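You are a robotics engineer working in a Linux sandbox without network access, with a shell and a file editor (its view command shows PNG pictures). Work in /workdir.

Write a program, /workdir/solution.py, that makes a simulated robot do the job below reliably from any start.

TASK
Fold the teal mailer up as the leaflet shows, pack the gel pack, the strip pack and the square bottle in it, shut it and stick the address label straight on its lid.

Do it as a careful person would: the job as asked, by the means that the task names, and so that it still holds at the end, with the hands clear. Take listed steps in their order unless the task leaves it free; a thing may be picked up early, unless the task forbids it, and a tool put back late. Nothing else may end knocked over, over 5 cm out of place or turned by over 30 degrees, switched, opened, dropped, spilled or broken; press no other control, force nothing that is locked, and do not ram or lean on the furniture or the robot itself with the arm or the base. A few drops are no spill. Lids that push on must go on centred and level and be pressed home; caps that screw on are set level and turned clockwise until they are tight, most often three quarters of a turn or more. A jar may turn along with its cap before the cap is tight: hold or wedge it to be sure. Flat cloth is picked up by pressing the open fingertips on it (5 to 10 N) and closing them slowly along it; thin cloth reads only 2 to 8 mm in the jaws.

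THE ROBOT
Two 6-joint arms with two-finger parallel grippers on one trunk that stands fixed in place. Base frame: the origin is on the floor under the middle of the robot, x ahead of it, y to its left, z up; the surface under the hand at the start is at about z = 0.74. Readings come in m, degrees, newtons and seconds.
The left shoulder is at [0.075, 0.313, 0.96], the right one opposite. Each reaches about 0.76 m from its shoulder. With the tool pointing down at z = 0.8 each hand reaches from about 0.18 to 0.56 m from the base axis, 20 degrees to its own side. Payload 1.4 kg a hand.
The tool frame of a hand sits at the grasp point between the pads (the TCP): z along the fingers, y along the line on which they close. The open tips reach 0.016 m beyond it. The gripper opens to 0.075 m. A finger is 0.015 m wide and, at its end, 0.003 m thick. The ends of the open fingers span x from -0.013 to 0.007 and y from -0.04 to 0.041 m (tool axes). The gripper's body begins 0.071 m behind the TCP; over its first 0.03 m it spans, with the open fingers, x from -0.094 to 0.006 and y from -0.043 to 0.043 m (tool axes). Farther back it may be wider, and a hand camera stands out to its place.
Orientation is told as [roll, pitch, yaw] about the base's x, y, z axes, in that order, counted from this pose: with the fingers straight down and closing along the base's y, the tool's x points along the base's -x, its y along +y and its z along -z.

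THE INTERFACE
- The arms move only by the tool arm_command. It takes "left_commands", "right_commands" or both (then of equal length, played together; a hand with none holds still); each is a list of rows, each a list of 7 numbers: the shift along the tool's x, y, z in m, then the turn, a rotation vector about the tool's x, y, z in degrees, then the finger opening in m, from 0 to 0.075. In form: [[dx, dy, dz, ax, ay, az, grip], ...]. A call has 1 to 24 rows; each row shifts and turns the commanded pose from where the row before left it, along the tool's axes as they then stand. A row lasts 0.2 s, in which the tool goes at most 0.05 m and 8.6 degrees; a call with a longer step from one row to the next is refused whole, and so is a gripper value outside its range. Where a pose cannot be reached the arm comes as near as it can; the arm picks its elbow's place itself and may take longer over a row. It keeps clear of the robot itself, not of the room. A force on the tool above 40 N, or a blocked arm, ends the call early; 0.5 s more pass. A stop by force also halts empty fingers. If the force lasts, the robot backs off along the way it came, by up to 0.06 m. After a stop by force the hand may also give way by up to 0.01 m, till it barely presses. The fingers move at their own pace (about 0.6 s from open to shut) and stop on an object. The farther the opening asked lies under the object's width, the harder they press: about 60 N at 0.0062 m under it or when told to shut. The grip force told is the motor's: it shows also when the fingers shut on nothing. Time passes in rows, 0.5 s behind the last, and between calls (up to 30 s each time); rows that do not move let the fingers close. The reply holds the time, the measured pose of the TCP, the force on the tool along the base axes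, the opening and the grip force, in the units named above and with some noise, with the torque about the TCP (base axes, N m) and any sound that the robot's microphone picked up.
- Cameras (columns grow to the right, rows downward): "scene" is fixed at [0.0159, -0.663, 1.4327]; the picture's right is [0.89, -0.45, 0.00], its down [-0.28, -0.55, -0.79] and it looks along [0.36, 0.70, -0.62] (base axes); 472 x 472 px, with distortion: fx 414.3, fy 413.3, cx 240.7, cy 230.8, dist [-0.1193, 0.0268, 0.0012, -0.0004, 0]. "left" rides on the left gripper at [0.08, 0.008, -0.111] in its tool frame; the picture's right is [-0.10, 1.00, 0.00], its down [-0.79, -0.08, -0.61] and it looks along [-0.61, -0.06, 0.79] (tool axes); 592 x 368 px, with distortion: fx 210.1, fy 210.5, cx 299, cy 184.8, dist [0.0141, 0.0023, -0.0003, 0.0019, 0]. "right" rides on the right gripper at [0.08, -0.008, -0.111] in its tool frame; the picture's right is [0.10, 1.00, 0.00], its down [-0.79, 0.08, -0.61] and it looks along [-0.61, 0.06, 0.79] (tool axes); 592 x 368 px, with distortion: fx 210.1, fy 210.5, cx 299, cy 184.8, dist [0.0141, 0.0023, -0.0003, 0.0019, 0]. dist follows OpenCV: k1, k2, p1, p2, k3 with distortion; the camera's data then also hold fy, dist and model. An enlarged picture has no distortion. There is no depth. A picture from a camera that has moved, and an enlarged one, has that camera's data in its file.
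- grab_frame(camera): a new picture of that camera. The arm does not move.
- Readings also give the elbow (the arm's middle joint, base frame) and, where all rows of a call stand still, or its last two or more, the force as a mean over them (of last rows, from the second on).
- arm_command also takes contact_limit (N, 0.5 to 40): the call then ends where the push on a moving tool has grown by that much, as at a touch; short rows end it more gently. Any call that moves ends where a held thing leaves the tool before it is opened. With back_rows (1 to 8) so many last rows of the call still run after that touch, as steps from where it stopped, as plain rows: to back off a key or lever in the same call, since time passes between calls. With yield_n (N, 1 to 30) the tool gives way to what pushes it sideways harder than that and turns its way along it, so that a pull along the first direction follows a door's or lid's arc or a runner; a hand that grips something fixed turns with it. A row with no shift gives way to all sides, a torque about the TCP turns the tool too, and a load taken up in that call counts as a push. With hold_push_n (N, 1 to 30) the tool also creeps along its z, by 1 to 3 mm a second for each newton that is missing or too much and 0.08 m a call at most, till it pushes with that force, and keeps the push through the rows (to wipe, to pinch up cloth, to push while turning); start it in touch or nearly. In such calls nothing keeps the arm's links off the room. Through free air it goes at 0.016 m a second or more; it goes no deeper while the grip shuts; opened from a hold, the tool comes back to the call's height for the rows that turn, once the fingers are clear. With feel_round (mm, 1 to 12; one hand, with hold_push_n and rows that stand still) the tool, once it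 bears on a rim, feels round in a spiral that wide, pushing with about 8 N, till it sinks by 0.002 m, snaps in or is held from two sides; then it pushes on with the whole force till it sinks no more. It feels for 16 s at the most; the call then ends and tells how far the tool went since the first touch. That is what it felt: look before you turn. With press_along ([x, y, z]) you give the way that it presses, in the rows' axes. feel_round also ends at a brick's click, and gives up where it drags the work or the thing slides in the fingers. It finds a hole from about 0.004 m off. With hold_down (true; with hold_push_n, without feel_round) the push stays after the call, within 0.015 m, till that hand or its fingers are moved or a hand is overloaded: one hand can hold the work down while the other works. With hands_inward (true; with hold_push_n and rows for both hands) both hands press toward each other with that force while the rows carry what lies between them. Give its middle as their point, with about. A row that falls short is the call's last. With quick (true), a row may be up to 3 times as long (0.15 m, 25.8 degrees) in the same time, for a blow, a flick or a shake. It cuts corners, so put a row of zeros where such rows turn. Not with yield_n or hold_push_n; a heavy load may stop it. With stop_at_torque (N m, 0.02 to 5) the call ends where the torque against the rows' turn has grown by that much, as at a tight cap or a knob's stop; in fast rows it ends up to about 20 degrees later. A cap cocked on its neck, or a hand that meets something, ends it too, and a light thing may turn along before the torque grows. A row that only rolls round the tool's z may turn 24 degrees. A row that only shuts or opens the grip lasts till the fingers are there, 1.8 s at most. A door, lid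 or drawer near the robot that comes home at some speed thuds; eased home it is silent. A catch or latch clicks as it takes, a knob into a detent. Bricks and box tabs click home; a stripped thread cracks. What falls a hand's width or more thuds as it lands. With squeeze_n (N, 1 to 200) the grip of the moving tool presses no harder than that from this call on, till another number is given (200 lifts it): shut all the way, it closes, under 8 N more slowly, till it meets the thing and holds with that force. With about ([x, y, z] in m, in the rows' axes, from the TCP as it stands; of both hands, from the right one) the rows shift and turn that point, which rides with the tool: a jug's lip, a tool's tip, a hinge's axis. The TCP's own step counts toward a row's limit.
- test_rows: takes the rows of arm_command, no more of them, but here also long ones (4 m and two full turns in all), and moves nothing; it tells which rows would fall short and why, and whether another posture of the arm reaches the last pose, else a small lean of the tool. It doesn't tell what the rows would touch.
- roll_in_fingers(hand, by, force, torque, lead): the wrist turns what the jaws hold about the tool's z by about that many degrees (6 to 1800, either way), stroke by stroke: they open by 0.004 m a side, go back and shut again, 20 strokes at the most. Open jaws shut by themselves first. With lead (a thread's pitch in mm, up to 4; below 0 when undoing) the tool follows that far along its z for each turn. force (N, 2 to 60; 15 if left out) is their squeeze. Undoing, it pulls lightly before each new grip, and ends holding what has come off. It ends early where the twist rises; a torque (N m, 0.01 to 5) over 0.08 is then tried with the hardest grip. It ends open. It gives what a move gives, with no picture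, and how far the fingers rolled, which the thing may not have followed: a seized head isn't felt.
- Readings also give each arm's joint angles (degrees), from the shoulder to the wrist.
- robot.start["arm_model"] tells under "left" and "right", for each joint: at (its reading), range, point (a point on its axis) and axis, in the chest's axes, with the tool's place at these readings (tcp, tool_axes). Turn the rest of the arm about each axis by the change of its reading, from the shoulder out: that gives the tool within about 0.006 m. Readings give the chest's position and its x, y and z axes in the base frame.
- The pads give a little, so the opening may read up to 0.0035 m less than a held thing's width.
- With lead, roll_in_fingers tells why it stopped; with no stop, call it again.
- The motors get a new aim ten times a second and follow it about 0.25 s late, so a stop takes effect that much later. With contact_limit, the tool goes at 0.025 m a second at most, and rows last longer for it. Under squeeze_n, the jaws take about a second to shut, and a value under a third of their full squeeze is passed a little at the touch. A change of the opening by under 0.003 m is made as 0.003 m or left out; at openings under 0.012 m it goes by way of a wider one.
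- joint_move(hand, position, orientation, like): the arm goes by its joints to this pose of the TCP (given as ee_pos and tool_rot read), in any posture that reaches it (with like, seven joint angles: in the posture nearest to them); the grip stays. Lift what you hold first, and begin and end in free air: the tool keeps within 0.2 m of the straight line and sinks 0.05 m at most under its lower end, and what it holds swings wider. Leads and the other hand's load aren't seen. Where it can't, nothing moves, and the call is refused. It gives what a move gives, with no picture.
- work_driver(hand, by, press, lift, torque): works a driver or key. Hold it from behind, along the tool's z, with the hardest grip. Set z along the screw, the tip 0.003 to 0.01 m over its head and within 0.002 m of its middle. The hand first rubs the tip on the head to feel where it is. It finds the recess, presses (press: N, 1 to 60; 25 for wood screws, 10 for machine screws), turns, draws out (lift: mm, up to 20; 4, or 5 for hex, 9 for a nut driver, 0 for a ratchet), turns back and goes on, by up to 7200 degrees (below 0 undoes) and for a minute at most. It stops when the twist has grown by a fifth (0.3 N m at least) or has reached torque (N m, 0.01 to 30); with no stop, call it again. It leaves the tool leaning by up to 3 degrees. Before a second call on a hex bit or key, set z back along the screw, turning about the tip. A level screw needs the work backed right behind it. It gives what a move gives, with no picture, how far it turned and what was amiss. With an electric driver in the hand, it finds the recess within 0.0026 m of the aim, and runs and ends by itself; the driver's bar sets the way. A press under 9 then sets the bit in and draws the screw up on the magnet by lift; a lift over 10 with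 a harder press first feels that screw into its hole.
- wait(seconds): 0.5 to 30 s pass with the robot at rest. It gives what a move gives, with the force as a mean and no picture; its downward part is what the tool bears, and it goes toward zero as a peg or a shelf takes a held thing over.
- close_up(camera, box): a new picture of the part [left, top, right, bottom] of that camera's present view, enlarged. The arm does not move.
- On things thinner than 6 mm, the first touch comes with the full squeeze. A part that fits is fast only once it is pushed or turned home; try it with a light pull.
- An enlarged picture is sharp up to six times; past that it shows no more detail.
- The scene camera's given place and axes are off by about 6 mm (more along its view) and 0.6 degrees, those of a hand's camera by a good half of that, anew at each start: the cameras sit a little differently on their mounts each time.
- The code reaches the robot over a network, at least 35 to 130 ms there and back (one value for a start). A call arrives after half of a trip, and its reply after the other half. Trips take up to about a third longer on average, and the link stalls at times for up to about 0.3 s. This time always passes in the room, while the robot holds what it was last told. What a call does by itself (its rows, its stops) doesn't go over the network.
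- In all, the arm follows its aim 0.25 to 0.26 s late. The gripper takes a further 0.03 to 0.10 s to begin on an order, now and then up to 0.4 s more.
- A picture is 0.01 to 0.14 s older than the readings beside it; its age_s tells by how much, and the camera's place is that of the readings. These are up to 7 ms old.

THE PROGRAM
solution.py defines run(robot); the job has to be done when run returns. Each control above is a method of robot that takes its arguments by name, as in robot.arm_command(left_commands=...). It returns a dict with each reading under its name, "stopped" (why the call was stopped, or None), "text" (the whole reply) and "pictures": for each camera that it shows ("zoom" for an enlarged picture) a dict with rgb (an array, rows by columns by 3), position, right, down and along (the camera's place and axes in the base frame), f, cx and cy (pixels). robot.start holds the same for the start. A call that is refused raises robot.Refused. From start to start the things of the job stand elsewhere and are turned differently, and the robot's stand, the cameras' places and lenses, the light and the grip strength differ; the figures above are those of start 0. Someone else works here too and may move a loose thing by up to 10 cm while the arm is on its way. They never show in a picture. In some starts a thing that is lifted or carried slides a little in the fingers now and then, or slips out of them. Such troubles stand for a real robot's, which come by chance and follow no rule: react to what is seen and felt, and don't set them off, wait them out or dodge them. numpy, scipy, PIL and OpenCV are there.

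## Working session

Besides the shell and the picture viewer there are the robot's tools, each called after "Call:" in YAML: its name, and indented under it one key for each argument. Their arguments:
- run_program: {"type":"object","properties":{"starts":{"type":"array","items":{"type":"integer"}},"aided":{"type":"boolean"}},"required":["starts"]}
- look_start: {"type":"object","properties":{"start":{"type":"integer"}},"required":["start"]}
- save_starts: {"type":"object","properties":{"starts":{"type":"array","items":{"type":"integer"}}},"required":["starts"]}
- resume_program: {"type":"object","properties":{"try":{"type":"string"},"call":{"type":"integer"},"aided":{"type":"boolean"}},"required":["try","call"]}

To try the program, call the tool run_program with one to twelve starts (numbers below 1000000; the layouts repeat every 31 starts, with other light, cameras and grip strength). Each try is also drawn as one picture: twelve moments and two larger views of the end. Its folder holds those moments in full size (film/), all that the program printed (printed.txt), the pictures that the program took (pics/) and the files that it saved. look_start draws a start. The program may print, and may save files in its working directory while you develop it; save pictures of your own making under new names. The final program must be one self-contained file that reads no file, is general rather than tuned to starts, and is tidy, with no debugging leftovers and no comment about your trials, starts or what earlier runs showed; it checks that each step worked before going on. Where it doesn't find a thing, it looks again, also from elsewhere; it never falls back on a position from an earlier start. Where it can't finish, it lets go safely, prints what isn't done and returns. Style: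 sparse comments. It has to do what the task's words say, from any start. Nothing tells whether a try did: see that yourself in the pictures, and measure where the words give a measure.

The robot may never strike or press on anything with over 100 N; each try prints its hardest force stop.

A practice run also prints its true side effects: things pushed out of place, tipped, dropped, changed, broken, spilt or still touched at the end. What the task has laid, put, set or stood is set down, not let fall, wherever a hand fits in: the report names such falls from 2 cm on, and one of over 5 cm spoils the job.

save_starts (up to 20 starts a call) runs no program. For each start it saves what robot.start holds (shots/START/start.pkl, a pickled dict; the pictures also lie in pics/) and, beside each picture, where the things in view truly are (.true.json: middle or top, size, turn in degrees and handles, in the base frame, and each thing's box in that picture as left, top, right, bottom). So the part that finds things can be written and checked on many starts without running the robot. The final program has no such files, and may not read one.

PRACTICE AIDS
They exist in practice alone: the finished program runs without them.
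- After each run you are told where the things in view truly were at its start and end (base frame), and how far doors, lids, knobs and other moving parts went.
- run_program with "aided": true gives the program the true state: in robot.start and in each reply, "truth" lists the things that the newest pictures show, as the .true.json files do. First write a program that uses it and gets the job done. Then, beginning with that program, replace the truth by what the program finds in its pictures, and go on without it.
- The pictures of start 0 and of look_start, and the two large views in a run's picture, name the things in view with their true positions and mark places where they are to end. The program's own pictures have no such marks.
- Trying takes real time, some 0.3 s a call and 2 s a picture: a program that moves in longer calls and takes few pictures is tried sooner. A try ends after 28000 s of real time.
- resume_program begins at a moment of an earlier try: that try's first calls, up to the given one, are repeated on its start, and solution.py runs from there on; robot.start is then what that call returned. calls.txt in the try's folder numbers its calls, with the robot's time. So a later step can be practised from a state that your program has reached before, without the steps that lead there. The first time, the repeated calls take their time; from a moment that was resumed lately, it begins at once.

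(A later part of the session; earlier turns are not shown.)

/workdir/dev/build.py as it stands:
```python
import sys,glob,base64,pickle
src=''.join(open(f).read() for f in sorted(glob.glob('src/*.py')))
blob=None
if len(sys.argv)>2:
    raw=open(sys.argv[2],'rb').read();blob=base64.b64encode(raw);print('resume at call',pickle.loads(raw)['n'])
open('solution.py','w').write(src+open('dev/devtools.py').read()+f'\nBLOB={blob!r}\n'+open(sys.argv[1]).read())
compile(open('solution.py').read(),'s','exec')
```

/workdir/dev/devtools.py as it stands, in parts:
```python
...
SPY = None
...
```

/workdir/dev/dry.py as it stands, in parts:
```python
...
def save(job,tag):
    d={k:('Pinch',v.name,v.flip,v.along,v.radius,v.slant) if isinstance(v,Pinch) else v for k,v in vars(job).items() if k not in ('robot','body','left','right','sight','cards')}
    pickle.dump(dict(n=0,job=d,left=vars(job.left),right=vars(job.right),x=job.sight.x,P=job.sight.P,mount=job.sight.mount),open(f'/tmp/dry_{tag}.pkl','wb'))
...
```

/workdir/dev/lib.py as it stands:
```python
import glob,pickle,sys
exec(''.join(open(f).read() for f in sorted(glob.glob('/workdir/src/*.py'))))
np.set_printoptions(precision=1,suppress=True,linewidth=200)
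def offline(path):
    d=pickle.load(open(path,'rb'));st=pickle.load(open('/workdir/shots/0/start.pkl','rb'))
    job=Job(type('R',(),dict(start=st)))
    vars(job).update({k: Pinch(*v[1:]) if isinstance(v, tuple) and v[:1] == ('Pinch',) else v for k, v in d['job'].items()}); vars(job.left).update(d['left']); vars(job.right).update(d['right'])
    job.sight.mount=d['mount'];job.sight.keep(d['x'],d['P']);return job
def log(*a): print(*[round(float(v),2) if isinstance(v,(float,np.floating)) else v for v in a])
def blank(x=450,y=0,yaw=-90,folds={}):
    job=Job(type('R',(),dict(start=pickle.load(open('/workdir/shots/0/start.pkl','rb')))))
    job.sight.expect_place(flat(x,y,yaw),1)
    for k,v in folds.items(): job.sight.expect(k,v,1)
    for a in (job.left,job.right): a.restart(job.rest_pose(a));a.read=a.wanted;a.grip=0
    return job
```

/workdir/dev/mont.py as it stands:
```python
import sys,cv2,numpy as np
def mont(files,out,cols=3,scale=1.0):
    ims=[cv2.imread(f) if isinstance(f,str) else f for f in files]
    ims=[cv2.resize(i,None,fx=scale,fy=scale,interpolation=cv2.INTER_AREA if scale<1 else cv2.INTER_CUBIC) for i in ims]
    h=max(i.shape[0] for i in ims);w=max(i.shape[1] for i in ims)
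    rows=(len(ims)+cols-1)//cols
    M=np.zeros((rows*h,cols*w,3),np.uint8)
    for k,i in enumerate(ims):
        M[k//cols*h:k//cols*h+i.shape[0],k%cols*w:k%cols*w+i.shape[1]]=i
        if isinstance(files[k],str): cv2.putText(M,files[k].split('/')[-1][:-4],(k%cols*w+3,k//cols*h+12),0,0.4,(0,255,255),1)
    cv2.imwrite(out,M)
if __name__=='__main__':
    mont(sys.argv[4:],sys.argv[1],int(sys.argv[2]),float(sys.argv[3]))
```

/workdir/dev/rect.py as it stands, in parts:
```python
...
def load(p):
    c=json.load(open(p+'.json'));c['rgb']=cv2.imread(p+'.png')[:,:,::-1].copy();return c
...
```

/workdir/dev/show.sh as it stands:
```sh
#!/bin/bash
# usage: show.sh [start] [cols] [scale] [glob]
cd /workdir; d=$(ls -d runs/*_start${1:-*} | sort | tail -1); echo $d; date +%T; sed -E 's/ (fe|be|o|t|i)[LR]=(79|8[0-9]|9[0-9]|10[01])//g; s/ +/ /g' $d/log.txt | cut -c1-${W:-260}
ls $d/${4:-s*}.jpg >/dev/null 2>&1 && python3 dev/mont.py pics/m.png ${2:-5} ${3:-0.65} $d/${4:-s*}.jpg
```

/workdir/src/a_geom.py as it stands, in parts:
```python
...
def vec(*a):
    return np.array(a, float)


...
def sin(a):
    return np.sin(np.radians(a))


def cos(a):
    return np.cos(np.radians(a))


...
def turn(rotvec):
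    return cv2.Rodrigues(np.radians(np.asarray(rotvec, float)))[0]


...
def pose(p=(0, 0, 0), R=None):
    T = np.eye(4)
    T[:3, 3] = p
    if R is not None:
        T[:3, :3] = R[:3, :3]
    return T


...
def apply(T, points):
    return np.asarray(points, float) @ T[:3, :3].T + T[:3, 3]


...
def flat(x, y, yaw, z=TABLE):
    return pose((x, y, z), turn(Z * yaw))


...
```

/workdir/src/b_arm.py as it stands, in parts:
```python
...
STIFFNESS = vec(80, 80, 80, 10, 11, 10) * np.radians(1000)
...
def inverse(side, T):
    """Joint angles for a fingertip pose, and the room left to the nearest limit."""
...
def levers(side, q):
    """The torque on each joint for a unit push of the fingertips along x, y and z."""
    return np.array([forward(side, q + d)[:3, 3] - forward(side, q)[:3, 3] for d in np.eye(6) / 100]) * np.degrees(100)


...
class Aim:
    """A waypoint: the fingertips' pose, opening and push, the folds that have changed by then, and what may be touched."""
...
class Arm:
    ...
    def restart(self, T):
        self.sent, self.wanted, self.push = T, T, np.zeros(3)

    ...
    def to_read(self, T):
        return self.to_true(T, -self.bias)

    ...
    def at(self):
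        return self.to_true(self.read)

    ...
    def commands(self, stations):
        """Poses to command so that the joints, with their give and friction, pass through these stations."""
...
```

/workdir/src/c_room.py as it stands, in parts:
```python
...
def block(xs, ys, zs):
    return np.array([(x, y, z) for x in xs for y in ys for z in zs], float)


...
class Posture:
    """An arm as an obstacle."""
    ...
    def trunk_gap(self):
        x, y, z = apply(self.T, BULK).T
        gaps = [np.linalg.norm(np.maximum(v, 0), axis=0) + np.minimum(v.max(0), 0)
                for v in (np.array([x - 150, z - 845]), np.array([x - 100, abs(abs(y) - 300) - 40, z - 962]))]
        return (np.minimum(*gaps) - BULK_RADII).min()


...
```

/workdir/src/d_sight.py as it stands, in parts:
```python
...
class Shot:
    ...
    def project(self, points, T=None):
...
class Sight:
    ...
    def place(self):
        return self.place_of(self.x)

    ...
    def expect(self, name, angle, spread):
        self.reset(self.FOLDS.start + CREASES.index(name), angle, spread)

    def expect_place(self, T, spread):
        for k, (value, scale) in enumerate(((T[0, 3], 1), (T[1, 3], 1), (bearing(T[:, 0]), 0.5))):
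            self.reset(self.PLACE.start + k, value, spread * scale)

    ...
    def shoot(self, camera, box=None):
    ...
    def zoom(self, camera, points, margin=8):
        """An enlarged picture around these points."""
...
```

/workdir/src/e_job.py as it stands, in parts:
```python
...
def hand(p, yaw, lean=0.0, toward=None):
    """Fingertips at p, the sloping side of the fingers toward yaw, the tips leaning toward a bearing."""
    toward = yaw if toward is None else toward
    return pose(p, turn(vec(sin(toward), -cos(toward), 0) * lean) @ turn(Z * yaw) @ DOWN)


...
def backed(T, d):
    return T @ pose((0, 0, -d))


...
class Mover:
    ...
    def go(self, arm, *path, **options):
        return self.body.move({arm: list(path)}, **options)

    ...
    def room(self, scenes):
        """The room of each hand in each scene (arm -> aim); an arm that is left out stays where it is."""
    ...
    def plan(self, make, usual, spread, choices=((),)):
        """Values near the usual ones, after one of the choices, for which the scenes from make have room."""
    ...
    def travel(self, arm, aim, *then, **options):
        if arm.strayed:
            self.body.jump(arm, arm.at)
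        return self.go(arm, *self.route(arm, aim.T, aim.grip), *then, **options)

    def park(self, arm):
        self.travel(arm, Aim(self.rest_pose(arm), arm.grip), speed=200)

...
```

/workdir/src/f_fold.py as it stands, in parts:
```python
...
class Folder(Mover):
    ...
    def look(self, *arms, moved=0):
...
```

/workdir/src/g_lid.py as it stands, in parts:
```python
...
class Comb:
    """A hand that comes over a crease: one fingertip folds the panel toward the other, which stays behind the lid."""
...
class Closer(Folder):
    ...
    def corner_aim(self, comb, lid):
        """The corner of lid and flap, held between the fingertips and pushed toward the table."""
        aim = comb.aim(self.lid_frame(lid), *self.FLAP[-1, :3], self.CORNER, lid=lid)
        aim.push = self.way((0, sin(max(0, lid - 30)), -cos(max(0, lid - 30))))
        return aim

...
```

```bash
cd /workdir && W=170 dev/show.sh 6 6 0.5 's*_[fcld]*' | grep -v "steer [12345]"
```

```text
runs/067_start6
00:54:50
[1] plan taking [-1. 55. 35.] [ 17. 177. 248. 17. 20. 50.] 0.55 
[4] plan combing [ -1. 158. 53.] [ 6. 95. 227. 13. 9. 50.] 0.0 
[11] wing16 [0.4, 0.005, 0.741] -92.0 t0 wR=23 wL=-1 lid=-2 back=90 | r at [114.3 56.3 105.2] goal [112.1 56.6 105. ] F [-3.4 -2.6 0. ] w 23.3
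[15] wing30 [0.4, 0.005, 0.742] -92.0 t0 wR=100 wL=-1 lid=-3 back=90 | r at [ 84.7 48.9 103.8] goal [ 86.3 51. 105.3] F [-2.7 0.4 -0.1] w 50.3
[18] wing50 [0.402, 0.004, 0.745] -91.0 t4 wR=158 wL=-1 lid=2 back=90 | r at [ 62.2 55.1 104.7] goal [ 59.6 51.2 105.1] F [-2.8 1.8 -0.8] w 27.5
[20] squeezed [0.401, 0.004, 0.746] -91.0 t4 wR=172 wL=-1 lid=3 back=90 | r at [ 60. 52.5 104.7] goal [ 56.2 55.5 105.1] F [-2. 0.2 -0.7] w 6.0
[21] err [ 2.5 7.2 -0. ] 0.6(+10) wR=172(+0)(+10)(-0)(-10)(-0)(-9) lid=3(-5) back=90(+0) front=89(-4)(+0)
[23] plan combing [ 1. 158. 48.] [ 6. 78. 207. 16. 5. 50.] 0.0 
[29] wing16 [0.396, 0.003, 0.742] -89.0 t0 wR=172 wL=38 lid=-2 | l at [-111.9 54.5 102.6] goal [-112.1 56.5 105.4] F [ 1.8 -3. 1.4] w 23.6
[34] wing30 [0.398, 0.004, 0.742] -90.0 t1 wR=172 wL=102 lid=-1 | l at [-85.3 47.6 103.5] goal [-86.2 48.5 105.5] F [ 2.3 0.3 -0.1] w 49.6
[37] wing50 [0.401, 0.005, 0.744] -91.0 t3 wR=172 wL=150 | l at [-62.4 53.6 104.6] goal [-59.4 51.5 105.4] F [ 1.9 0.6 -0.5] w 26.8
[39] squeezed [0.398, 0.004, 0.743] -90.0 t2 wR=172 wL=172 | l at [-61.8 52.5 104.5] goal [-56.2 55.7 105.4] F [ 2.9 0.3 -0.8] w 5.9
[40] err [ 0.9 6.3 -0. ] 0.9 wL=172(+0)(+10) wR=172(+0)(+10)(-0)(-10)(-0)(-9) back=90(+0) front=89(-4)(+0)(+0)
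[43] wing [0.399, 0.003, 0.743] -90.0 t1 wL=172 wR=104 back=90 | r at [117.6 34.3 175. ] goal [118.8 34.6 178.5] F [ 2.1 -0.4 2.3] w 70.1
[43] SAVED wings
[45] ajar [0.399, 0.003, 0.741] -89.0 t0 wL=172 lid=18 wR=103 back=91 | l at [-62. 39.6 97.7] goal [-63.1 43.4 98.7] F [ -0. 0.2 -12.5] w 5.8
[45] plan combing [ 1. 25. 29.] [14. 84. 93. 29. 10. 24.] 0.0 
[53] flap16 [0.395, 0.003, 0.741] -92.0 t0 wL=172 flap=20 lid=23 back=91 wR=103 front=90 | r at [ 26. 8.3 189.5] goal [ 24.5 9.2 188.7] F [-1.7 -3.1 -5.2] w 35.5
[53] err [-0.4 -3.6 -0. ] -0.2 wL=172(+0)(+10) wR=103(-2)(+10)(-0)(-10)(-0)(-9) flap=20(-20) lid=23(-4) back=91(-1) front=90(-5)(+0)(+0)(+1)
[60] flap25 [0.396, 0.003, 0.741] -91.0 t0 wL=172 flap=59 lid=22 wR=103 back=91 front=90 | r at [ 23.2 9. 164.3] goal [ 24. 7.4 162.8] F [-1. 1.4 -2.8] w 51.2
[60] err [-0. -3. -0.] -0.5 wL=172(+0)(+10) wR=103(-2)(+10)(-0)(-10)(-0)(-9) flap=59(-59) lid=22(-3) back=91(-1) front=90(-5)(+0)(+0)(+1)
[64] flap35 [0.396, 0.003, 0.741] -91.0 t0 wL=172 flap=92 lid=22 wR=103 back=91 | r at [ 23.3 13.5 137.2] goal [ 24.6 13.1 136.8] F [ 0.7 1.5 -2.7] w 54.5
[64] err [ 0. -2.5 -0. ] -0.4 wL=172(+0)(+10) wR=103(-2)(+10)(-0)(-10)(-0)(-9) flap=92(-93) lid=22(-3) back=91(-1) front=90(-5)(+0)(+0)(+1)
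[66] flap40 [0.398, 0.002, 0.741] -90.0 t0 wL=172 flap=105 lid=21 wR=103 back=91 | r at [ 23.7 16.6 128.9] goal [ 24.2 14.7 128.6] F [ 0.2 2.4 -2.8] w 50.8
[66] err [-0.5 -2.4 -0. ] -0.7 wL=172(+0)(+10) wR=103(-2)(+10)(-0)(-10)(-0)(-9) flap=105(-105) lid=21(-2) back=91(-1) front=90(-5)(+0)(+0)(+1)
[69] corner [0.399, 0.002, 0.741] -90.0 t0 wL=172 flap=116 lid=21 wR=103 back=91 | r at [ 22.2 17.7 130. ] goal [ 24.5 11.8 130.5] F [ 0. -1.2 -5.6] w 38.8
[72] wing [0.398, 0.002, 0.741] -90.0 t0 flap=116 lid=21 wR=103 wL=108 back=91 front=90 | l at [-124.1 -1.7 164.5] goal [-124.1 -1.7 164.9] F [-2.1 -1.2 2. ] w 69.6
[73] follow 28 2.95 6.38 r at [ 22.7 5.6 121.6] goal [ 24.5 0.8 122.8] F [ 0.3 -0.5 -5. ] w 38.5
[74] lid28 [0.398, 0.002, 0.741] -90.0 t0 flap=116 lid=31 wR=103 wL=108 back=91 front=90 | r at [ 22.7 5.6 121.6] goal [ 24.5 0.8 122.8] F [ 0.3 -0.5 -5. ] w 38.5
[75] follow 36 2.18 6.64 r at [ 23.1 -2.5 113.2] goal [ 24.5 -7.4 114.7] F [ 0.6 -0.1 -5. ] w 38.4
[76] lid36 [0.398, 0.002, 0.741] -90.0 t0 flap=116 lid=39 wR=103 wL=108 front=90 back=91 | r at [ 23.1 -2.5 113.2] goal [ 24.5 -7.4 114.7] F [ 0.6 -0.1 -5. ] w 38.4
[77] follow 44 1.65 6.83 r at [ 24.3 -8.8 103.7] goal [ 24.5 -14.5 105.7] F [ 0.7 0.2 -4. ] w 38.4
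[78] lid44 [0.398, 0.002, 0.741] -90.0 t0 flap=116 lid=47 wR=103 front=90 wL=103 back=91 | r at [ 24.3 -8.8 103.7] goal [ 24.5 -14.5 105.7] F [ 0.7 0.2 -4. ] w 38.4
[79] follow 52 1.08 6.95 r at [ 24.9 -13.7 93.6] goal [ 24.5 -20.3 95.7] F [ 1.3 0.3 -2.4] w 38.4
[80] lid52 [0.399, 0.002, 0.741] -90.0 t0 flap=115 lid=56 wR=103 front=90 back=91 wL=103 | r at [ 24.9 -13.7 93.6] goal [ 24.5 -20.3 95.7] F [ 1.3 0.3 -2.4] w 38.4
[81] follow 58 -0.25 6.92 r at [ 28.4 -17.2 85. ] goal [ 24.5 -23.7 87.7] F [ 1.2 -0.1 -1. ] w 38.2
[82] lid58 [0.401, -0.003, 0.741] -90.0 t0 flap=112 lid=63 wR=103 front=90 back=91 wL=103 | r at [ 28.4 -17.2 85. ] goal [ 24.5 -23.7 87.7] F [ 1.2 -0.1 -1. ] w 38.2
[83] follow 64 -0.19 6.9 r at [ 30.3 -20.2 77.7] goal [ 24.5 -26.2 79.4] F [ 1.6 -0.7 0. ] w 38.2
[84] lid64 [0.405, -0.005, 0.741] -90.0 t0 flap=105 lid=70 front=90 wR=103 back=91 wL=103 | r at [ 30.3 -20.2 77.7] goal [ 24.5 -26.2 79.4] F [ 1.6 -0.7 0. ] w 38.2
[85] ! arm_command stopped in row 1 (right hand): the held thing left the tool; the comma []
[85] follow 69 0.0 6.9 r at [ 29.3 -19.2 75.1] goal [ 29.3 -19.2 75.1] F [0. 0. 0.] w 37.7
[86] lid69 [0.409, -0.005, 0.741] -89.0 t0 flap=102 lid=72 front=90 wR=103 back=91 wL=103 | r at [ 29.3 -19.2 75.1] goal [ 29.3 -19.2 75.1] F [0. 0. 0.] w 37.7
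[86] SAVED tucked
[88] down69 [0.399, -0.005, 0.741] -92.0 t0 flap=103 lid=70 front=90 wR=103 back=91 wL=103 | r at [ 28.9 -36.7 76.8] goal [ 24.5 -39.1 78.8] F [-1. -1. -4.1] w 57.9
[90] down72 [0.396, -0.007, 0.741] -93.0 t0 flap=101 lid=75 front=90 wR=103 back=91 wL=103 | r at [ 29.6 -47.6 78.4] goal [ 24.5 -50.3 83.8] F [ 0.1 -1.6 -0.4] w 74.7
[92] down81 [0.396, -0.007, 0.741] -93.0 t0 flap=95 front=90 lid=84 wR=103 back=91 wL=103 | r at [ 28.7 -51. 67.3] goal [ 24.5 -53.2 73.1] F [-0.8 -1.1 -4.1] w 74.7
[94] down90 [0.396, -0.007, 0.741] -93.0 t0 front=89 flap=88 lid=91 wR=103 back=91 wL=103 | r at [ 28.8 -52.1 58.5] goal [ 24.5 -54.5 62. ] F [-1.6 -0.9 -6.7] w 74.6
[96] down90 [0.396, -0.007, 0.741] -93.0 t0 front=89 flap=88 lid=91 wR=103 back=91 wL=103 | r at [ 29.2 -52. 58.1] goal [ 24.5 -54.5 62. ] F [-0.6 -1.3 -7.5] w 74.6
[100] free [0.394, -0.009, 0.741] -94.0 t0 lid=91 front=89 flap=88 wR=103 back=91 | r at [ 24.9 -55.7 120.1] goal [ 24.5 -54.5 122. ] F [ 0.2 -0.1 2.2] w 74.6
[100] real 192.45 cpu 3.74
```

View /workdir/pics/m.png

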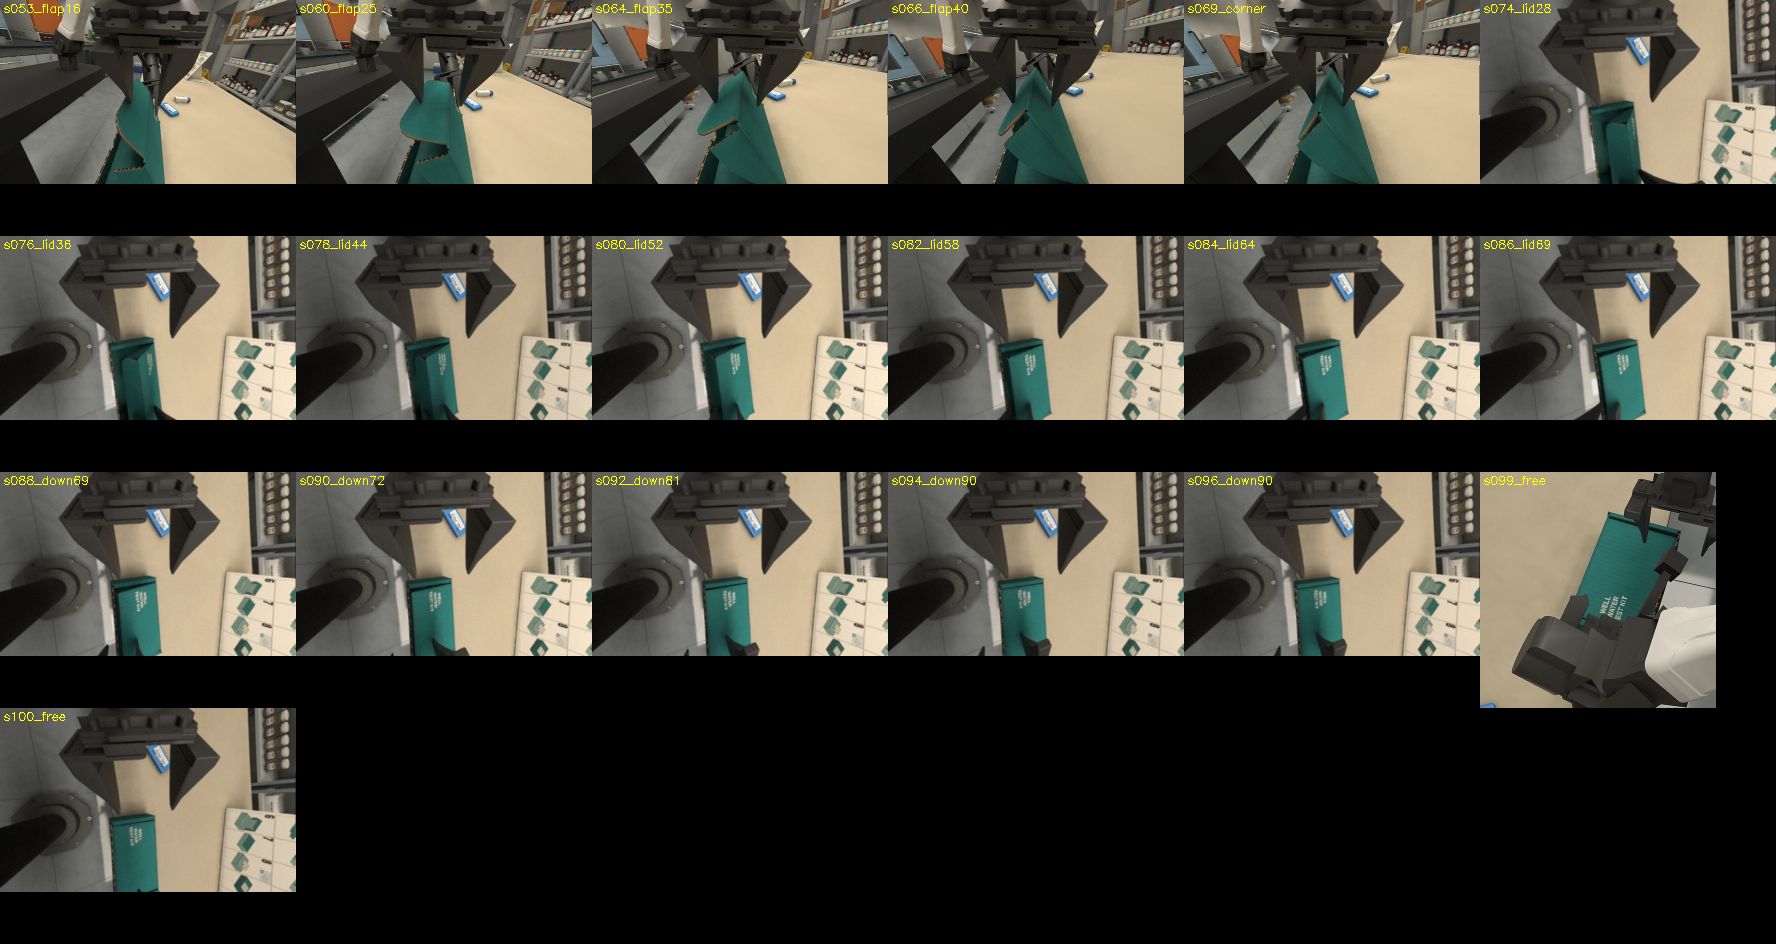

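```bash
cd /workdir && cat > /tmp/t.py <<'E'
exec(open('/workdir/dev/lib.py').read())
job=offline('runs/067_start6/state_tucked.pkl')
comb=Comb('flap',1,25,29); arm=job.right
for L in (28,44,52,58,64,69):
    aim=job.corner_aim(comb,L); T=arm.to_read(aim.T); q,room=inverse(-1,T)
    give=levers(-1,q)@(aim.push*6.9)/STIFFNESS
    arm.read=T; arm.slack*=0; arm.sent=arm.commands([(T,0,aim.push*6.9)])[0][0]
    print(L,q,give,job.sight.place[:3,:3].T@arm.force, job.sight.place[:3,:3].T@(arm.sent-T)[:3,3])
E
python3 /tmp/t.py; grep -n "right_joint\|right joints" runs/067_start6/printed.txt | head -2
```

```text
28 [32.  33.3 85.5 50.9 28.9 52. ] [ 0.   2.   1.3  0.7 -2.   0.3] [ 0.  -0.  -6.9] [ 12.9  -8.1 -21.8]
44 [ 37.6  20.9 110.1  24.8  18.3  49.5] [-0.3  1.8  1.1  1.2 -1.9  0.2] [ 0.   1.7 -6.7] [ 16.5  -7.2 -20.1]
52 [ 40.7  17.3 120.2  12.1  12.3  49.2] [-0.5  1.6  0.9  1.3 -1.9  0.2] [-0.   2.6 -6.4] [ 17.4  -5.  -18.2]
58 [ 43.2  16.  127.    2.2   7.5  49.5] [-0.6  1.5  0.7  1.3 -1.9  0.2] [-0.   3.2 -6.1] [ 17.6  -3.  -16.2]
64 [ 45.6  16.  133.1  -8.    2.6  50.2] [-0.8  1.3  0.5  1.3 -1.9  0.2] [-0.   3.9 -5.7] [ 17.3  -0.8 -13.9]
69 [ 47.6  17.2 137.5 -17.   -1.5  51.1] [-0.9  1.2  0.4  1.2 -1.9  0.2] [ 0.   4.3 -5.4] [ 16.8   1.1 -11.8]
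```

```bash
cd /workdir && python3 - <<'E'
import json,glob
f=sorted(glob.glob('shots/6/pics/*.true.json'));print(f)
seen=set()
for g in f:
  d=json.load(open(g))
  for t in (d if isinstance(d,list) else d.get('things',d)):
    if 'mailer ' not in t['name'] and t['name'] not in seen: seen.add(t['name']);print(t)
E
cat dev/mont.py; ls runs/067_start6 | head -60 | tr '\n' ' '
```

```text
['shots/6/pics/000_left.true.json', 'shots/6/pics/000_right.true.json', 'shots/6/pics/000_scene.true.json']
{'name': 'teal mailer', 'centre': [0.43, -0.059, 0.741], 'size': [0.196, 0.108, 0.003], 'yaw': -93.0, 'tilt': 0, 'foot_top_z': [0.74, 0.743], 'box': [0, 177, 110, 217]}
{'name': 'gel pack', 'centre': [0.517, 0.254, 0.748], 'size': [0.09, 0.048, 0.017], 'yaw': 119.0, 'tilt': 0, 'foot_top_z': [0.74, 0.757]}
{'name': 'strip pack', 'centre': [0.413, 0.264, 0.748], 'size': [0.085, 0.036, 0.017], 'yaw': 61.0, 'tilt': 0, 'foot_top_z': [0.74, 0.757], 'box': [168, 170, 219, 201]}
{'name': 'square bottle', 'centre': [0.606, 0.359, 0.755], 'size': [0.085, 0.03, 0.03], 'yaw': 9.0, 'tilt': 0, 'foot_top_z': [0.74, 0.77], 'box': [248, 231, 271, 260]}
{'name': 'address label', 'centre': [0.503, -0.371, 0.815], 'size': [0.092, 0.092, 0.0], 'yaw': -95.0, 'tilt': 0, 'foot_top_z': [0.814, 0.816]}
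import sys,cv2,numpy as np
def mont(files,out,cols=3,scale=1.0):
    ims=[cv2.imread(f) if isinstance(f,str) else f for f in files]
    ims=[cv2.resize(i,None,fx=scale,fy=scale,interpolation=cv2.INTER_AREA if scale<1 else cv2.INTER_CUBIC) for i in ims]
    h=max(i.shape[0] for i in ims);w=max(i.shape[1] for i in ims)
    rows=(len(ims)+cols-1)//cols
    M=np.zeros((rows*h,cols*w,3),np.uint8)
    for k,i in enumerate(ims):
        M[k//cols*h:k//cols*h+i.shape[0],k%cols*w:k%cols*w+i.shape[1]]=i
        if isinstance(files[k],str): cv2.putText(M,files[k].split('/')[-1][:-4],(k%cols*w+3,k//cols*h+12),0,0.4,(0,255,255),1)
    cv2.imwrite(out,M)
if __name__=='__main__':
    mont(sys.argv[4:],sys.argv[1],int(sys.argv[2]),float(sys.argv[3]))
calls.txt film film.png log.txt pics printed.txt s011_wing16.jpg s015_wing30.jpg s018_wing50.jpg s020_squeezed.jpg s029_wing16.jpg s034_wing30.jpg s037_wing50.jpg s039_squeezed.jpg s043_wing.jpg s045_ajar.jpg s053_flap16.jpg s060_flap25.jpg s064_flap35.jpg s066_flap40.jpg s069_corner.jpg s072_wing.jpg s074_lid28.jpg s076_lid36.jpg s078_lid44.jpg s080_lid52.jpg s082_lid58.jpg s084_lid64.jpg s086_lid69.jpg s088_down69.jpg s090_down72.jpg s092_down81.jpg s094_down90.jpg s096_down90.jpg s099_free.jpg s100_free.jpg solution.py state_tucked.pkl state_wings.pkl 
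```

View /workdir/runs/067_start6/film.png

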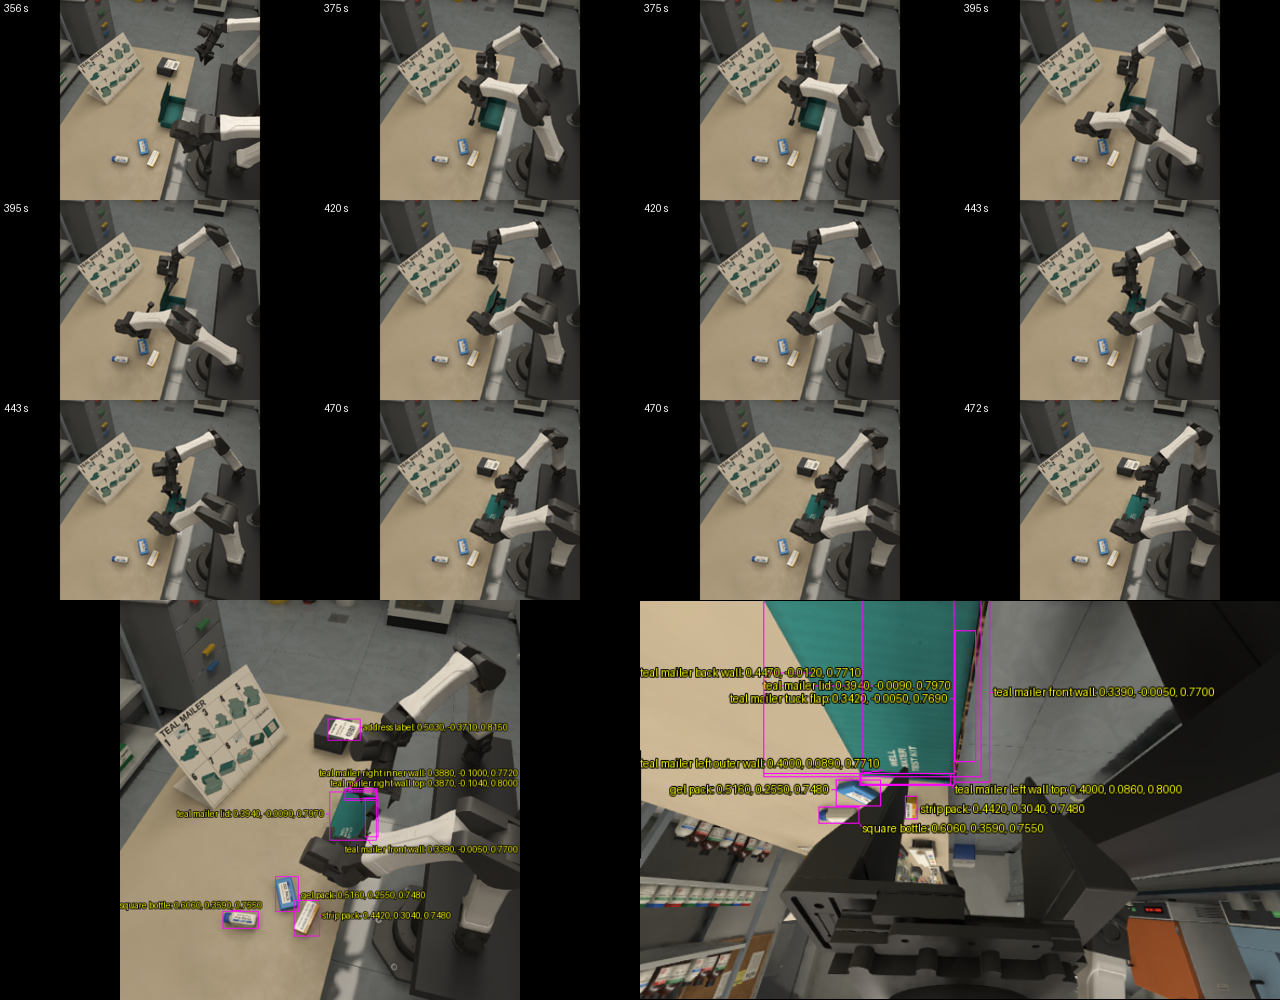

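```bash
cd /workdir && cat > exp/e43.py <<'E'
def experiment(job):
    SPY.base = 327
    for a in (job.left, job.right): a.restart(a.read); a.strayed = True; a.grip = 70
    job.sight.expect('lid', 90, 1); job.sight.expect('flap', 90, 1)
    job.park(job.left); job.park(job.right)
    L = flat(503, -371, -95, 815)
    arm = job.right
    def pic(tag, r=75):
        shot = job.sight.shoot('right'); cv2.imwrite(f's{SPY.n:03d}_{tag}.jpg', shot.rgb[::-1, ::-1, ::-1])
        uv = shot.project(apply(L, block((-r, r), (-r, r), (0, -30)))); lo, hi = np.clip(uv.min(0), 0, (591, 367)), np.clip(uv.max(0), 0, (591, 367))
        shot = job.sight.shoot('right', [*lo, *hi]); cv2.imwrite(f's{SPY.n:03d}_{tag}z.jpg', shot.rgb[::-1, ::-1, ::-1])
    for tag, T in (('top', hand((470, -371, 880), -5, 15)), ('side', hand((460, -270, 800), -95, 60)), ('front', hand((425, -365, 850), -5, 55))):
        log(tag, arm.room(T))
        job.travel(arm, Aim(T, 70), rest=2); pic(tag)
    save(job, 'shut')
    log(SPY.truth['address label'])
E
python3 - <<'E'
exec(open('/workdir/dev/lib.py').read())
for T in (hand((470, -371, 880), -5, 15),hand((460, -270, 800), -95, 60),hand((425, -365, 850), -5, 55)): print(inverse(-1,T))
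for x in (350,380,410,450,500,550,610):
  print(x,[ (l,round(inverse(-1,hand((x,-371,815),-5,l))[1]),round(Posture(-1,hand((x,-371,815),-5,l),20).trunk_gap()),round(inverse(-1,hand((x,-371,815),175,l,-5))[1])) for l in (45,60,70,80,90)])
E
python3 dev/build.py exp/e43.py runs/067_start6/state_tucked.pkl
```

```text
(array([-9.9, 28.5, 87.5, 49.1,  1.3,  4.7]), np.float64(38.871425264132995))
(array([  21.9,   62.9,   62.5,   92.7,  -50.6, -135.4]), np.float64(-17.387130422504413))
(array([-12.7,   0.4, 152.5, -27.6,   6.3,   4.4]), np.float64(22.525739304990253))
350 [(45, 14, 11, -49), (60, 0, 8, -51), (70, -14, 11, -63), (80, -63, -2, -73), (90, -85, -37, -79)]
380 [(45, 20, 41, -52), (60, 6, 38, -54), (70, -4, 41, -56), (80, -44, 14, -63), (90, -70, -14, -70)]
410 [(45, 27, 71, -54), (60, 13, 68, -55), (70, 4, 69, -57), (80, -30, 37, -60), (90, -57, 15, -62)]
450 [(45, 36, 111, -56), (60, 22, 108, -57), (70, 11, 101, -59), (80, -17, 73, -60), (90, -42, 54, -62)]
500 [(45, 48, 161, -57), (60, 33, 158, -58), (70, 20, 146, -60), (80, -5, 120, -61), (90, -27, 104, -62)]
550 [(45, 61, 211, -59), (60, 46, 208, -59), (70, 27, 193, -60), (80, 5, 169, -61), (90, -15, 154, -62)]
610 [(45, 76, 271, -60), (60, 57, 268, -60), (70, 36, 250, -61), (80, 16, 228, -61), (90, -3, 214, -62)]
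resume at call 313
```

```bash
cd /workdir && python3 - <<'E'
exec(open('/workdir/dev/lib.py').read())
for x in (330,350,380,410,450,500,550,610):
  for y in (-230,-371,-520):
    print(x,y,[ (l,[(round(inverse(-1,hand((x,y,815),-5+r,l,-5))[1]),round(Posture(-1,hand((x,y,815),-5+r,l,-5),20).trunk_gap())) for r in (90,-90)]) for l in (60,70,80,90)])
E
sed -i "s/('side', hand((460, -270, 800), -95, 60))/('roll', hand((430, -371, 820), 85, 70, -5))/" exp/e43.py; python3 dev/build.py exp/e43.py runs/067_start6/state_tucked.pkl
```

```text
330 -230 [(60, [(3, 23), (-21, 3)]), (70, [(-6, -10), (-73, -21)]), (80, [(-42, -42), (-87, -54)]), (90, [(-68, -62), (-94, -70)])]
330 -371 [(60, [(-27, 17), (-3, 10)]), (70, [(-77, -10), (-36, -21)]), (80, [(-90, -42), (-64, -54)]), (90, [(-94, -62), (-79, -70)])]
330 -520 [(60, [(-2, 23), (28, 10)]), (70, [(0, -10), (25, -21)]), (80, [(-33, -42), (1, -54)]), (90, [(-58, -62), (-34, -70)])]
350 -230 [(60, [(6, 30), (-7, 15)]), (70, [(-6, -4), (-56, -19)]), (80, [(-39, -35), (-77, -48)]), (90, [(-63, -42), (-86, -50)])]
350 -371 [(60, [(-9, 30), (0, 15)]), (70, [(-58, -4), (-29, -19)]), (80, [(-78, -35), (-58, -48)]), (90, [(-86, -42), (-74, -50)])]
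350 -520 [(60, [(1, 30), (29, 15)]), (70, [(0, -4), (26, -19)]), (80, [(-31, -35), (-1, -48)]), (90, [(-54, -42), (-32, -50)])]
380 -230 [(60, [(11, 48), (-1, 31)]), (70, [(-3, 16), (-35, 0)]), (80, [(-33, -7), (-61, -18)]), (90, [(-55, -12), (-75, -20)])]
380 -371 [(60, [(0, 48), (5, 31)]), (70, [(-36, 16), (-19, 0)]), (80, [(-61, -7), (-47, -18)]), (90, [(-74, -12), (-65, -20)])]
380 -520 [(60, [(6, 48), (32, 31)]), (70, [(2, 16), (26, 0)]), (80, [(-26, -7), (-2, -18)]), (90, [(-48, -12), (-29, -20)])]
410 -230 [(60, [(16, 70), (6, 53)]), (70, [(1, 41), (-21, 26)]), (80, [(-26, 22), (-47, 12)]), (90, [(-48, 18), (-64, 10)])]
410 -371 [(60, [(7, 70), (11, 53)]), (70, [(-21, 41), (-11, 26)]), (80, [(-47, 22), (-38, 12)]), (90, [(-63, 18), (-56, 10)])]
410 -520 [(60, [(9, 70), (36, 53)]), (70, [(5, 41), (25, 26)]), (80, [(-21, 22), (-1, 12)]), (90, [(-42, 18), (-25, 10)])]
450 -230 [(60, [(24, 104), (15, 88)]), (70, [(8, 78), (-7, 64)]), (80, [(-17, 62), (-32, 52)]), (90, [(-38, 58), (-50, 50)])]
450 -371 [(60, [(16, 104), (19, 88)]), (70, [(-7, 78), (-1, 64)]), (80, [(-31, 62), (-26, 52)]), (90, [(-49, 58), (-44, 50)])]
450 -520 [(60, [(12, 104), (42, 88)]), (70, [(10, 78), (26, 64)]), (80, [(-13, 62), (3, 52)]), (90, [(-33, 58), (-19, 50)])]
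500 -230 [(60, [(35, 150), (21, 134)]), (70, [(15, 126), (5, 113)]), (80, [(-7, 112), (-17, 102)]), (90, [(-26, 108), (-35, 100)])]
500 -371 [(60, [(28, 150), (30, 134)]), (70, [(6, 126), (9, 113)]), (80, [(-16, 112), (-13, 102)]), (90, [(-34, 108), (-31, 100)])]
500 -520 [(60, [(15, 150), (49, 134)]), (70, [(17, 126), (30, 113)]), (80, [(-4, 112), (8, 102)]), (90, [(-22, 108), (-11, 100)])]
550 -230 [(60, [(42, 197), (22, 181)]), (70, [(23, 175), (15, 162)]), (80, [(3, 162), (-5, 152)]), (90, [(-15, 158), (-22, 150)])]
550 -371 [(60, [(29, 197), (34, 181)]), (70, [(16, 175), (18, 162)]), (80, [(-4, 162), (-2, 152)]), (90, [(-21, 158), (-19, 150)])]
550 -520 [(60, [(17, 197), (46, 181)]), (70, [(20, 175), (35, 162)]), (80, [(5, 162), (15, 152)]), (90, [(-12, 158), (-3, 150)])]
610 -230 [(60, [(40, 255), (23, 240)]), (70, [(33, 234), (24, 221)]), (80, [(14, 222), (7, 212)]), (90, [(-3, 218), (-9, 210)])]
610 -371 [(60, [(30, 255), (33, 240)]), (70, [(27, 234), (28, 221)]), (80, [(8, 222), (10, 212)]), (90, [(-8, 218), (-6, 210)])]
610 -520 [(60, [(19, 255), (43, 240)]), (70, [(22, 234), (39, 221)]), (80, [(15, 222), (23, 212)]), (90, [(-1, 218), (7, 210)])]
resume at call 313
```

Call:
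resume_program:
  try: "067_start6"
  call: 327
  aided: true

```text
start 6: the program ran to its end; ended at 486 s after 8 calls; force stops 0; side effects: none; picture: runs/068_start6/film.png
truly, at the start (base frame, m): teal mailer middle [0.43, -0.059, 0.741], turned -93.0 degrees; gel pack middle [0.517, 0.254, 0.748], turned 119.0 degrees; teal mailer inside top [0.434, -0.059, 0.743], turned -93.0 degrees; strip pack middle [0.413, 0.264, 0.748], turned 61.0 degrees; square bottle middle [0.606, 0.359, 0.755], turned 9.0 degrees; address label middle [0.503, -0.371, 0.815], turned -95.0 degrees; teal mailer right front ear middle [0.343, -0.173, 0.741], turned to -0.0 degrees (shut 90.0, open 0.0); teal mailer front wall middle [0.348, -0.055, 0.741], turned to -0.0 degrees (shut 90.0, open 0.0); teal mailer right outer wall middle [0.424, -0.186, 0.741], turned to -0.0 degrees (shut 90.0, open 0.0); teal mailer right wall top middle [0.422, -0.218, 0.741], turned to 0.0 degrees (shut 90.0, open 0.0); teal mailer right inner wall middle [0.421, -0.25, 0.741], turned to 0.0 degrees (shut 90.0, open 0.0); teal mailer left front ear middle [0.354, 0.064, 0.741], turned to -0.0 degrees (shut 90.0, open 0.0); teal mailer right back ear middle [0.506, -0.181, 0.741], turned to 0.0 degrees (shut 90.0, open 0.0); teal mailer back wall middle [0.513, -0.063, 0.741], turned to -0.0 degrees (shut 90.0, open 0.0); teal mailer left outer wall middle [0.436, 0.069, 0.741], turned to -0.0 degrees (shut 90.0, open 0.0); teal mailer left wall top middle [0.438, 0.101, 0.741], turned to 0.0 degrees (shut 90.0, open 0.0)
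truly, at the end (base frame, m): teal mailer middle [0.394, -0.009, 0.741], turned -94.0 degrees; gel pack middle [0.516, 0.255, 0.748], turned 120.0 degrees; strip pack middle [0.442, 0.304, 0.748], turned 81.0 degrees; square bottle middle [0.606, 0.359, 0.755], turned 9.0 degrees; address label middle [0.503, -0.371, 0.815], turned -95.0 degrees; label feeder middle [0.54, -0.374, 0.777], turned -95.0 degrees; teal mailer left wall top middle [0.4, 0.086, 0.8], turned to 79.5 degrees (shut 90.0, open 0.0); teal mailer right wall top middle [0.387, -0.104, 0.8], turned to 80.2 degrees (shut 90.0, open 0.0); teal mailer left outer wall middle [0.4, 0.089, 0.771], turned to 89.6 degrees (shut 90.0, open 0.0); teal mailer left inner wall middle [0.4, 0.082, 0.772], turned to 99.7 degrees (shut 90.0, open 0.0); teal mailer right outer wall middle [0.387, -0.107, 0.771], turned to 89.6 degrees (shut 90.0, open 0.0); teal mailer left lid wing middle [0.4, 0.073, 0.777], turned to 103.3 degrees (shut 90.0, open 0.0); teal mailer right inner wall middle [0.388, -0.1, 0.772], turned to 99.0 degrees (shut 90.0, open 0.0); teal mailer front wall middle [0.339, -0.005, 0.77], turned to 89.2 degrees (shut 90.0, open 0.0); teal mailer tuck flap middle [0.342, -0.005, 0.769], turned to 88.3 degrees (shut 90.0, open 0.0); teal mailer lid middle [0.394, -0.009, 0.797], turned to 91.3 degrees (shut 90.0, open 0.0)
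truly, parts that move: teal mailer right front ear turns from 90 (shut) to 0 (open) degrees: -0 at the start, -0 to -0 on the way, -0 at the end; teal mailer front wall turns from 90 (shut) to 0 (open) degrees: -0 at the start, -0 to 89.7 on the way, 89.2 at the end; teal mailer right outer wall turns from 90 (shut) to 0 (open) degrees: -0 at the start, -0 to 89.6 on the way, 89.6 at the end; teal mailer right wall top turns from 90 (shut) to 0 (open) degrees: 0 at the start, 0 to 80.2 on the way, 80.2 at the end; teal mailer right inner wall turns from 90 (shut) to 0 (open) degrees: 0 at the start, 0 to 99 on the way, 99 at the end; teal mailer left front ear turns from 90 (shut) to 0 (open) degrees: -0 at the start, -0 to -0 on the way, -0 at the end; teal mailer right back ear turns from 90 (shut) to 0 (open) degrees: 0 at the start, 0 to 0 on the way, 0 at the end; teal mailer back wall turns from 90 (shut) to 0 (open) degrees: -0 at the start, -0 to 91.3 on the way, 91.3 at the end
[ WARN:0@181.858] global loadsave.cpp:1063 imwrite_ Unsupported depth image for selected encoder is fallbacked to CV_8U.
EXC
```

```bash
cd /workdir && W=300 dev/show.sh 6 3 1.0
```

```text
runs/068_start6
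00:59:25
[5] top 37.69
[8] roll -10.44
[8] Traceback (most recent call last):
 File "solution.py", line 1545, in run
 experiment(restore(BLOB) if BLOB else Job(SPY))
 ~~~~~~~~~~^^^^^^^^^^^^^^^^^^^^^^^^^^^^^^^^^^^^^
 File "solution.py", line 1612, in experiment
 job.travel(arm, Aim(T, 70), rest=2); pic(tag)
 ~~~~~~~~~~^^^^^^^^^^^^^^^^^^^^^^^^^
 File "solution.py", line 914, in travel
 return self.go(arm, *self.route(arm, aim.T, aim.grip), *then, **options)
 ~~~~~~~^^^^^^^^^^^^^^^^^^^^^^^^^^^^^^^^^^^^^^^^^^^^^^^^^^^^^^^^^^
 File "solution.py", line 811, in go
 return self.body.move({arm: list(path)}, **options)
 ~~~~~~~~~~~~~~^^^^^^^^^^^^^^^^^^^^^^^^^^^^^^
 File "solution.py", line 248, in move
 tracks = {arm: [(arm.sent, arm.grip)] + arm.commands(s[1:] + s[-1:] * rest) for arm, s in stations.items()}
 ~~~~~~~~~~~~^^^^^^^^^^^^^^^^^^^^^^^
 File "solution.py", line 199, in commands
 raise Failure(f'the {self.name} arm cannot reach far enough')
<run_path>.Failure: the right arm cannot reach far enough

[8] real 8.33 cpu 1.04
```

View /workdir/pics/m.png

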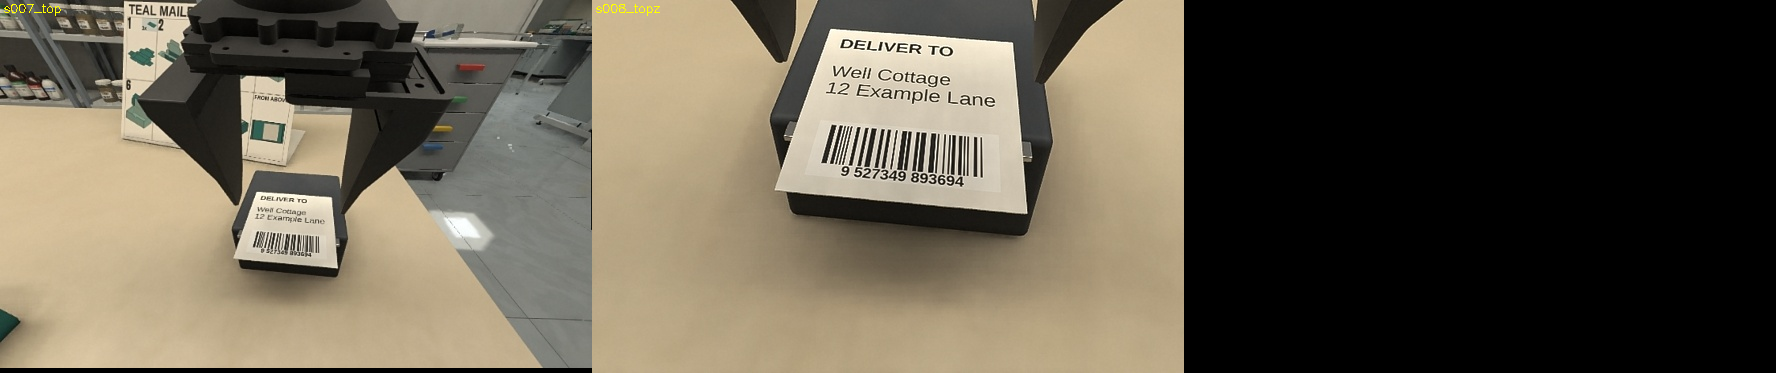

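```bash
cd /workdir && cat > exp/e44.py <<'E'
def tab(L, flip, along, slant, bend, depth=14, grip=0, back=0):
    R = turn(X * -bend)
    z = R @ vec(-sin(slant), cos(slant), 0); y = R @ Z * flip
    return Aim(backed(L @ pose((along, depth - 46, 0), np.c_[np.cross(y, z), y, z]), back), grip, touch=('feeder',))
def experiment(job):
    SPY.base = 327
    for a in (job.left, job.right): a.restart(a.read); a.strayed = True; a.grip = 70
    job.sight.expect('lid', 90, 1); job.sight.expect('flap', 90, 1)
    job.park(job.left); job.park(job.right)
    job.sight.expect_place(flat(394, -9, -94), 4); job.look(job.left, job.right)
    save(job, 'shut')
    L = flat(503, -371, -95, 815)
    arm = job.right
    def pic(tag, T, r=75, cams=('right', 'left', 'scene')):
        for cam in cams:
            shot = job.sight.zoom(cam, apply(T, block((-r, r), (-r, r), (20, -30))))
            im = shot.rgb[..., ::-1].astype('u1')
            cv2.imwrite(f's{SPY.n:03d}_{tag}.jpg', np.rot90(im, flip) if cam == 'right' else im[::-1, ::-1] if cam == 'left' else im)
        t = SPY.truth.get('address label', {}); log(tag, [t.get(k) for k in ('centre', 'yaw', 'tilt', 'foot_top_z')], arm.at[:3, 3], arm.width, arm.force)
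    def taking(flip, slant, bend): return [{arm: tab(L, flip, 0, slant, bend, grip=30, back=b)} for b in (40, 0)]
    flip, slant, bend = job.plan(taking, (0, 25), (5, 5), ((1,), (-1,)))
    job.travel(job.left, Aim(hand((430, -30, 900), -90, 55), 70))
    job.travel(arm, tab(L, flip, 0, slant, bend, grip=30, back=40), tab(L, flip, 0, slant, bend, grip=30), rest=2)
    pic('open', L)
    job.go(arm, tab(L, flip, 0, slant, bend), rest=3)
    pic('shut', L, cams=('right',))
    for d in ((0, -10, 3), (0, -30, 10), (0, -70, 25), (0, -70, 80)):
        M = L @ pose(d)
        job.go(arm, tab(M, flip, 0, slant, bend), speed=40, rest=1)
        pic('pull', M, cams=('right', 'left'))
    job.label = flip, slant, bend
    save(job, 'label')
E
python3 dev/dry.py exp/e44.py runs/067_start6/state_tucked.pkl 2>&1 | tail; rm -f s0*.jpg; python3 dev/build.py exp/e44.py runs/067_start6/state_tucked.pkl
```

```text
plan taking [ 1.  0. 25.] [13. 63. 69. 50. 50. 50.] 0.0 
robot time 18 cpu 0.2
Traceback (most recent call last):
  File "/workdir/dev/dry.py", line 44, in <module>
    try: experiment(job)
         ~~~~~~~~~~^^^^^
  File "<string>", line 24, in experiment
  File "<string>", line 18, in pic
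AttributeError: 'Fake' object has no attribute 'n'
resume at call 313
```

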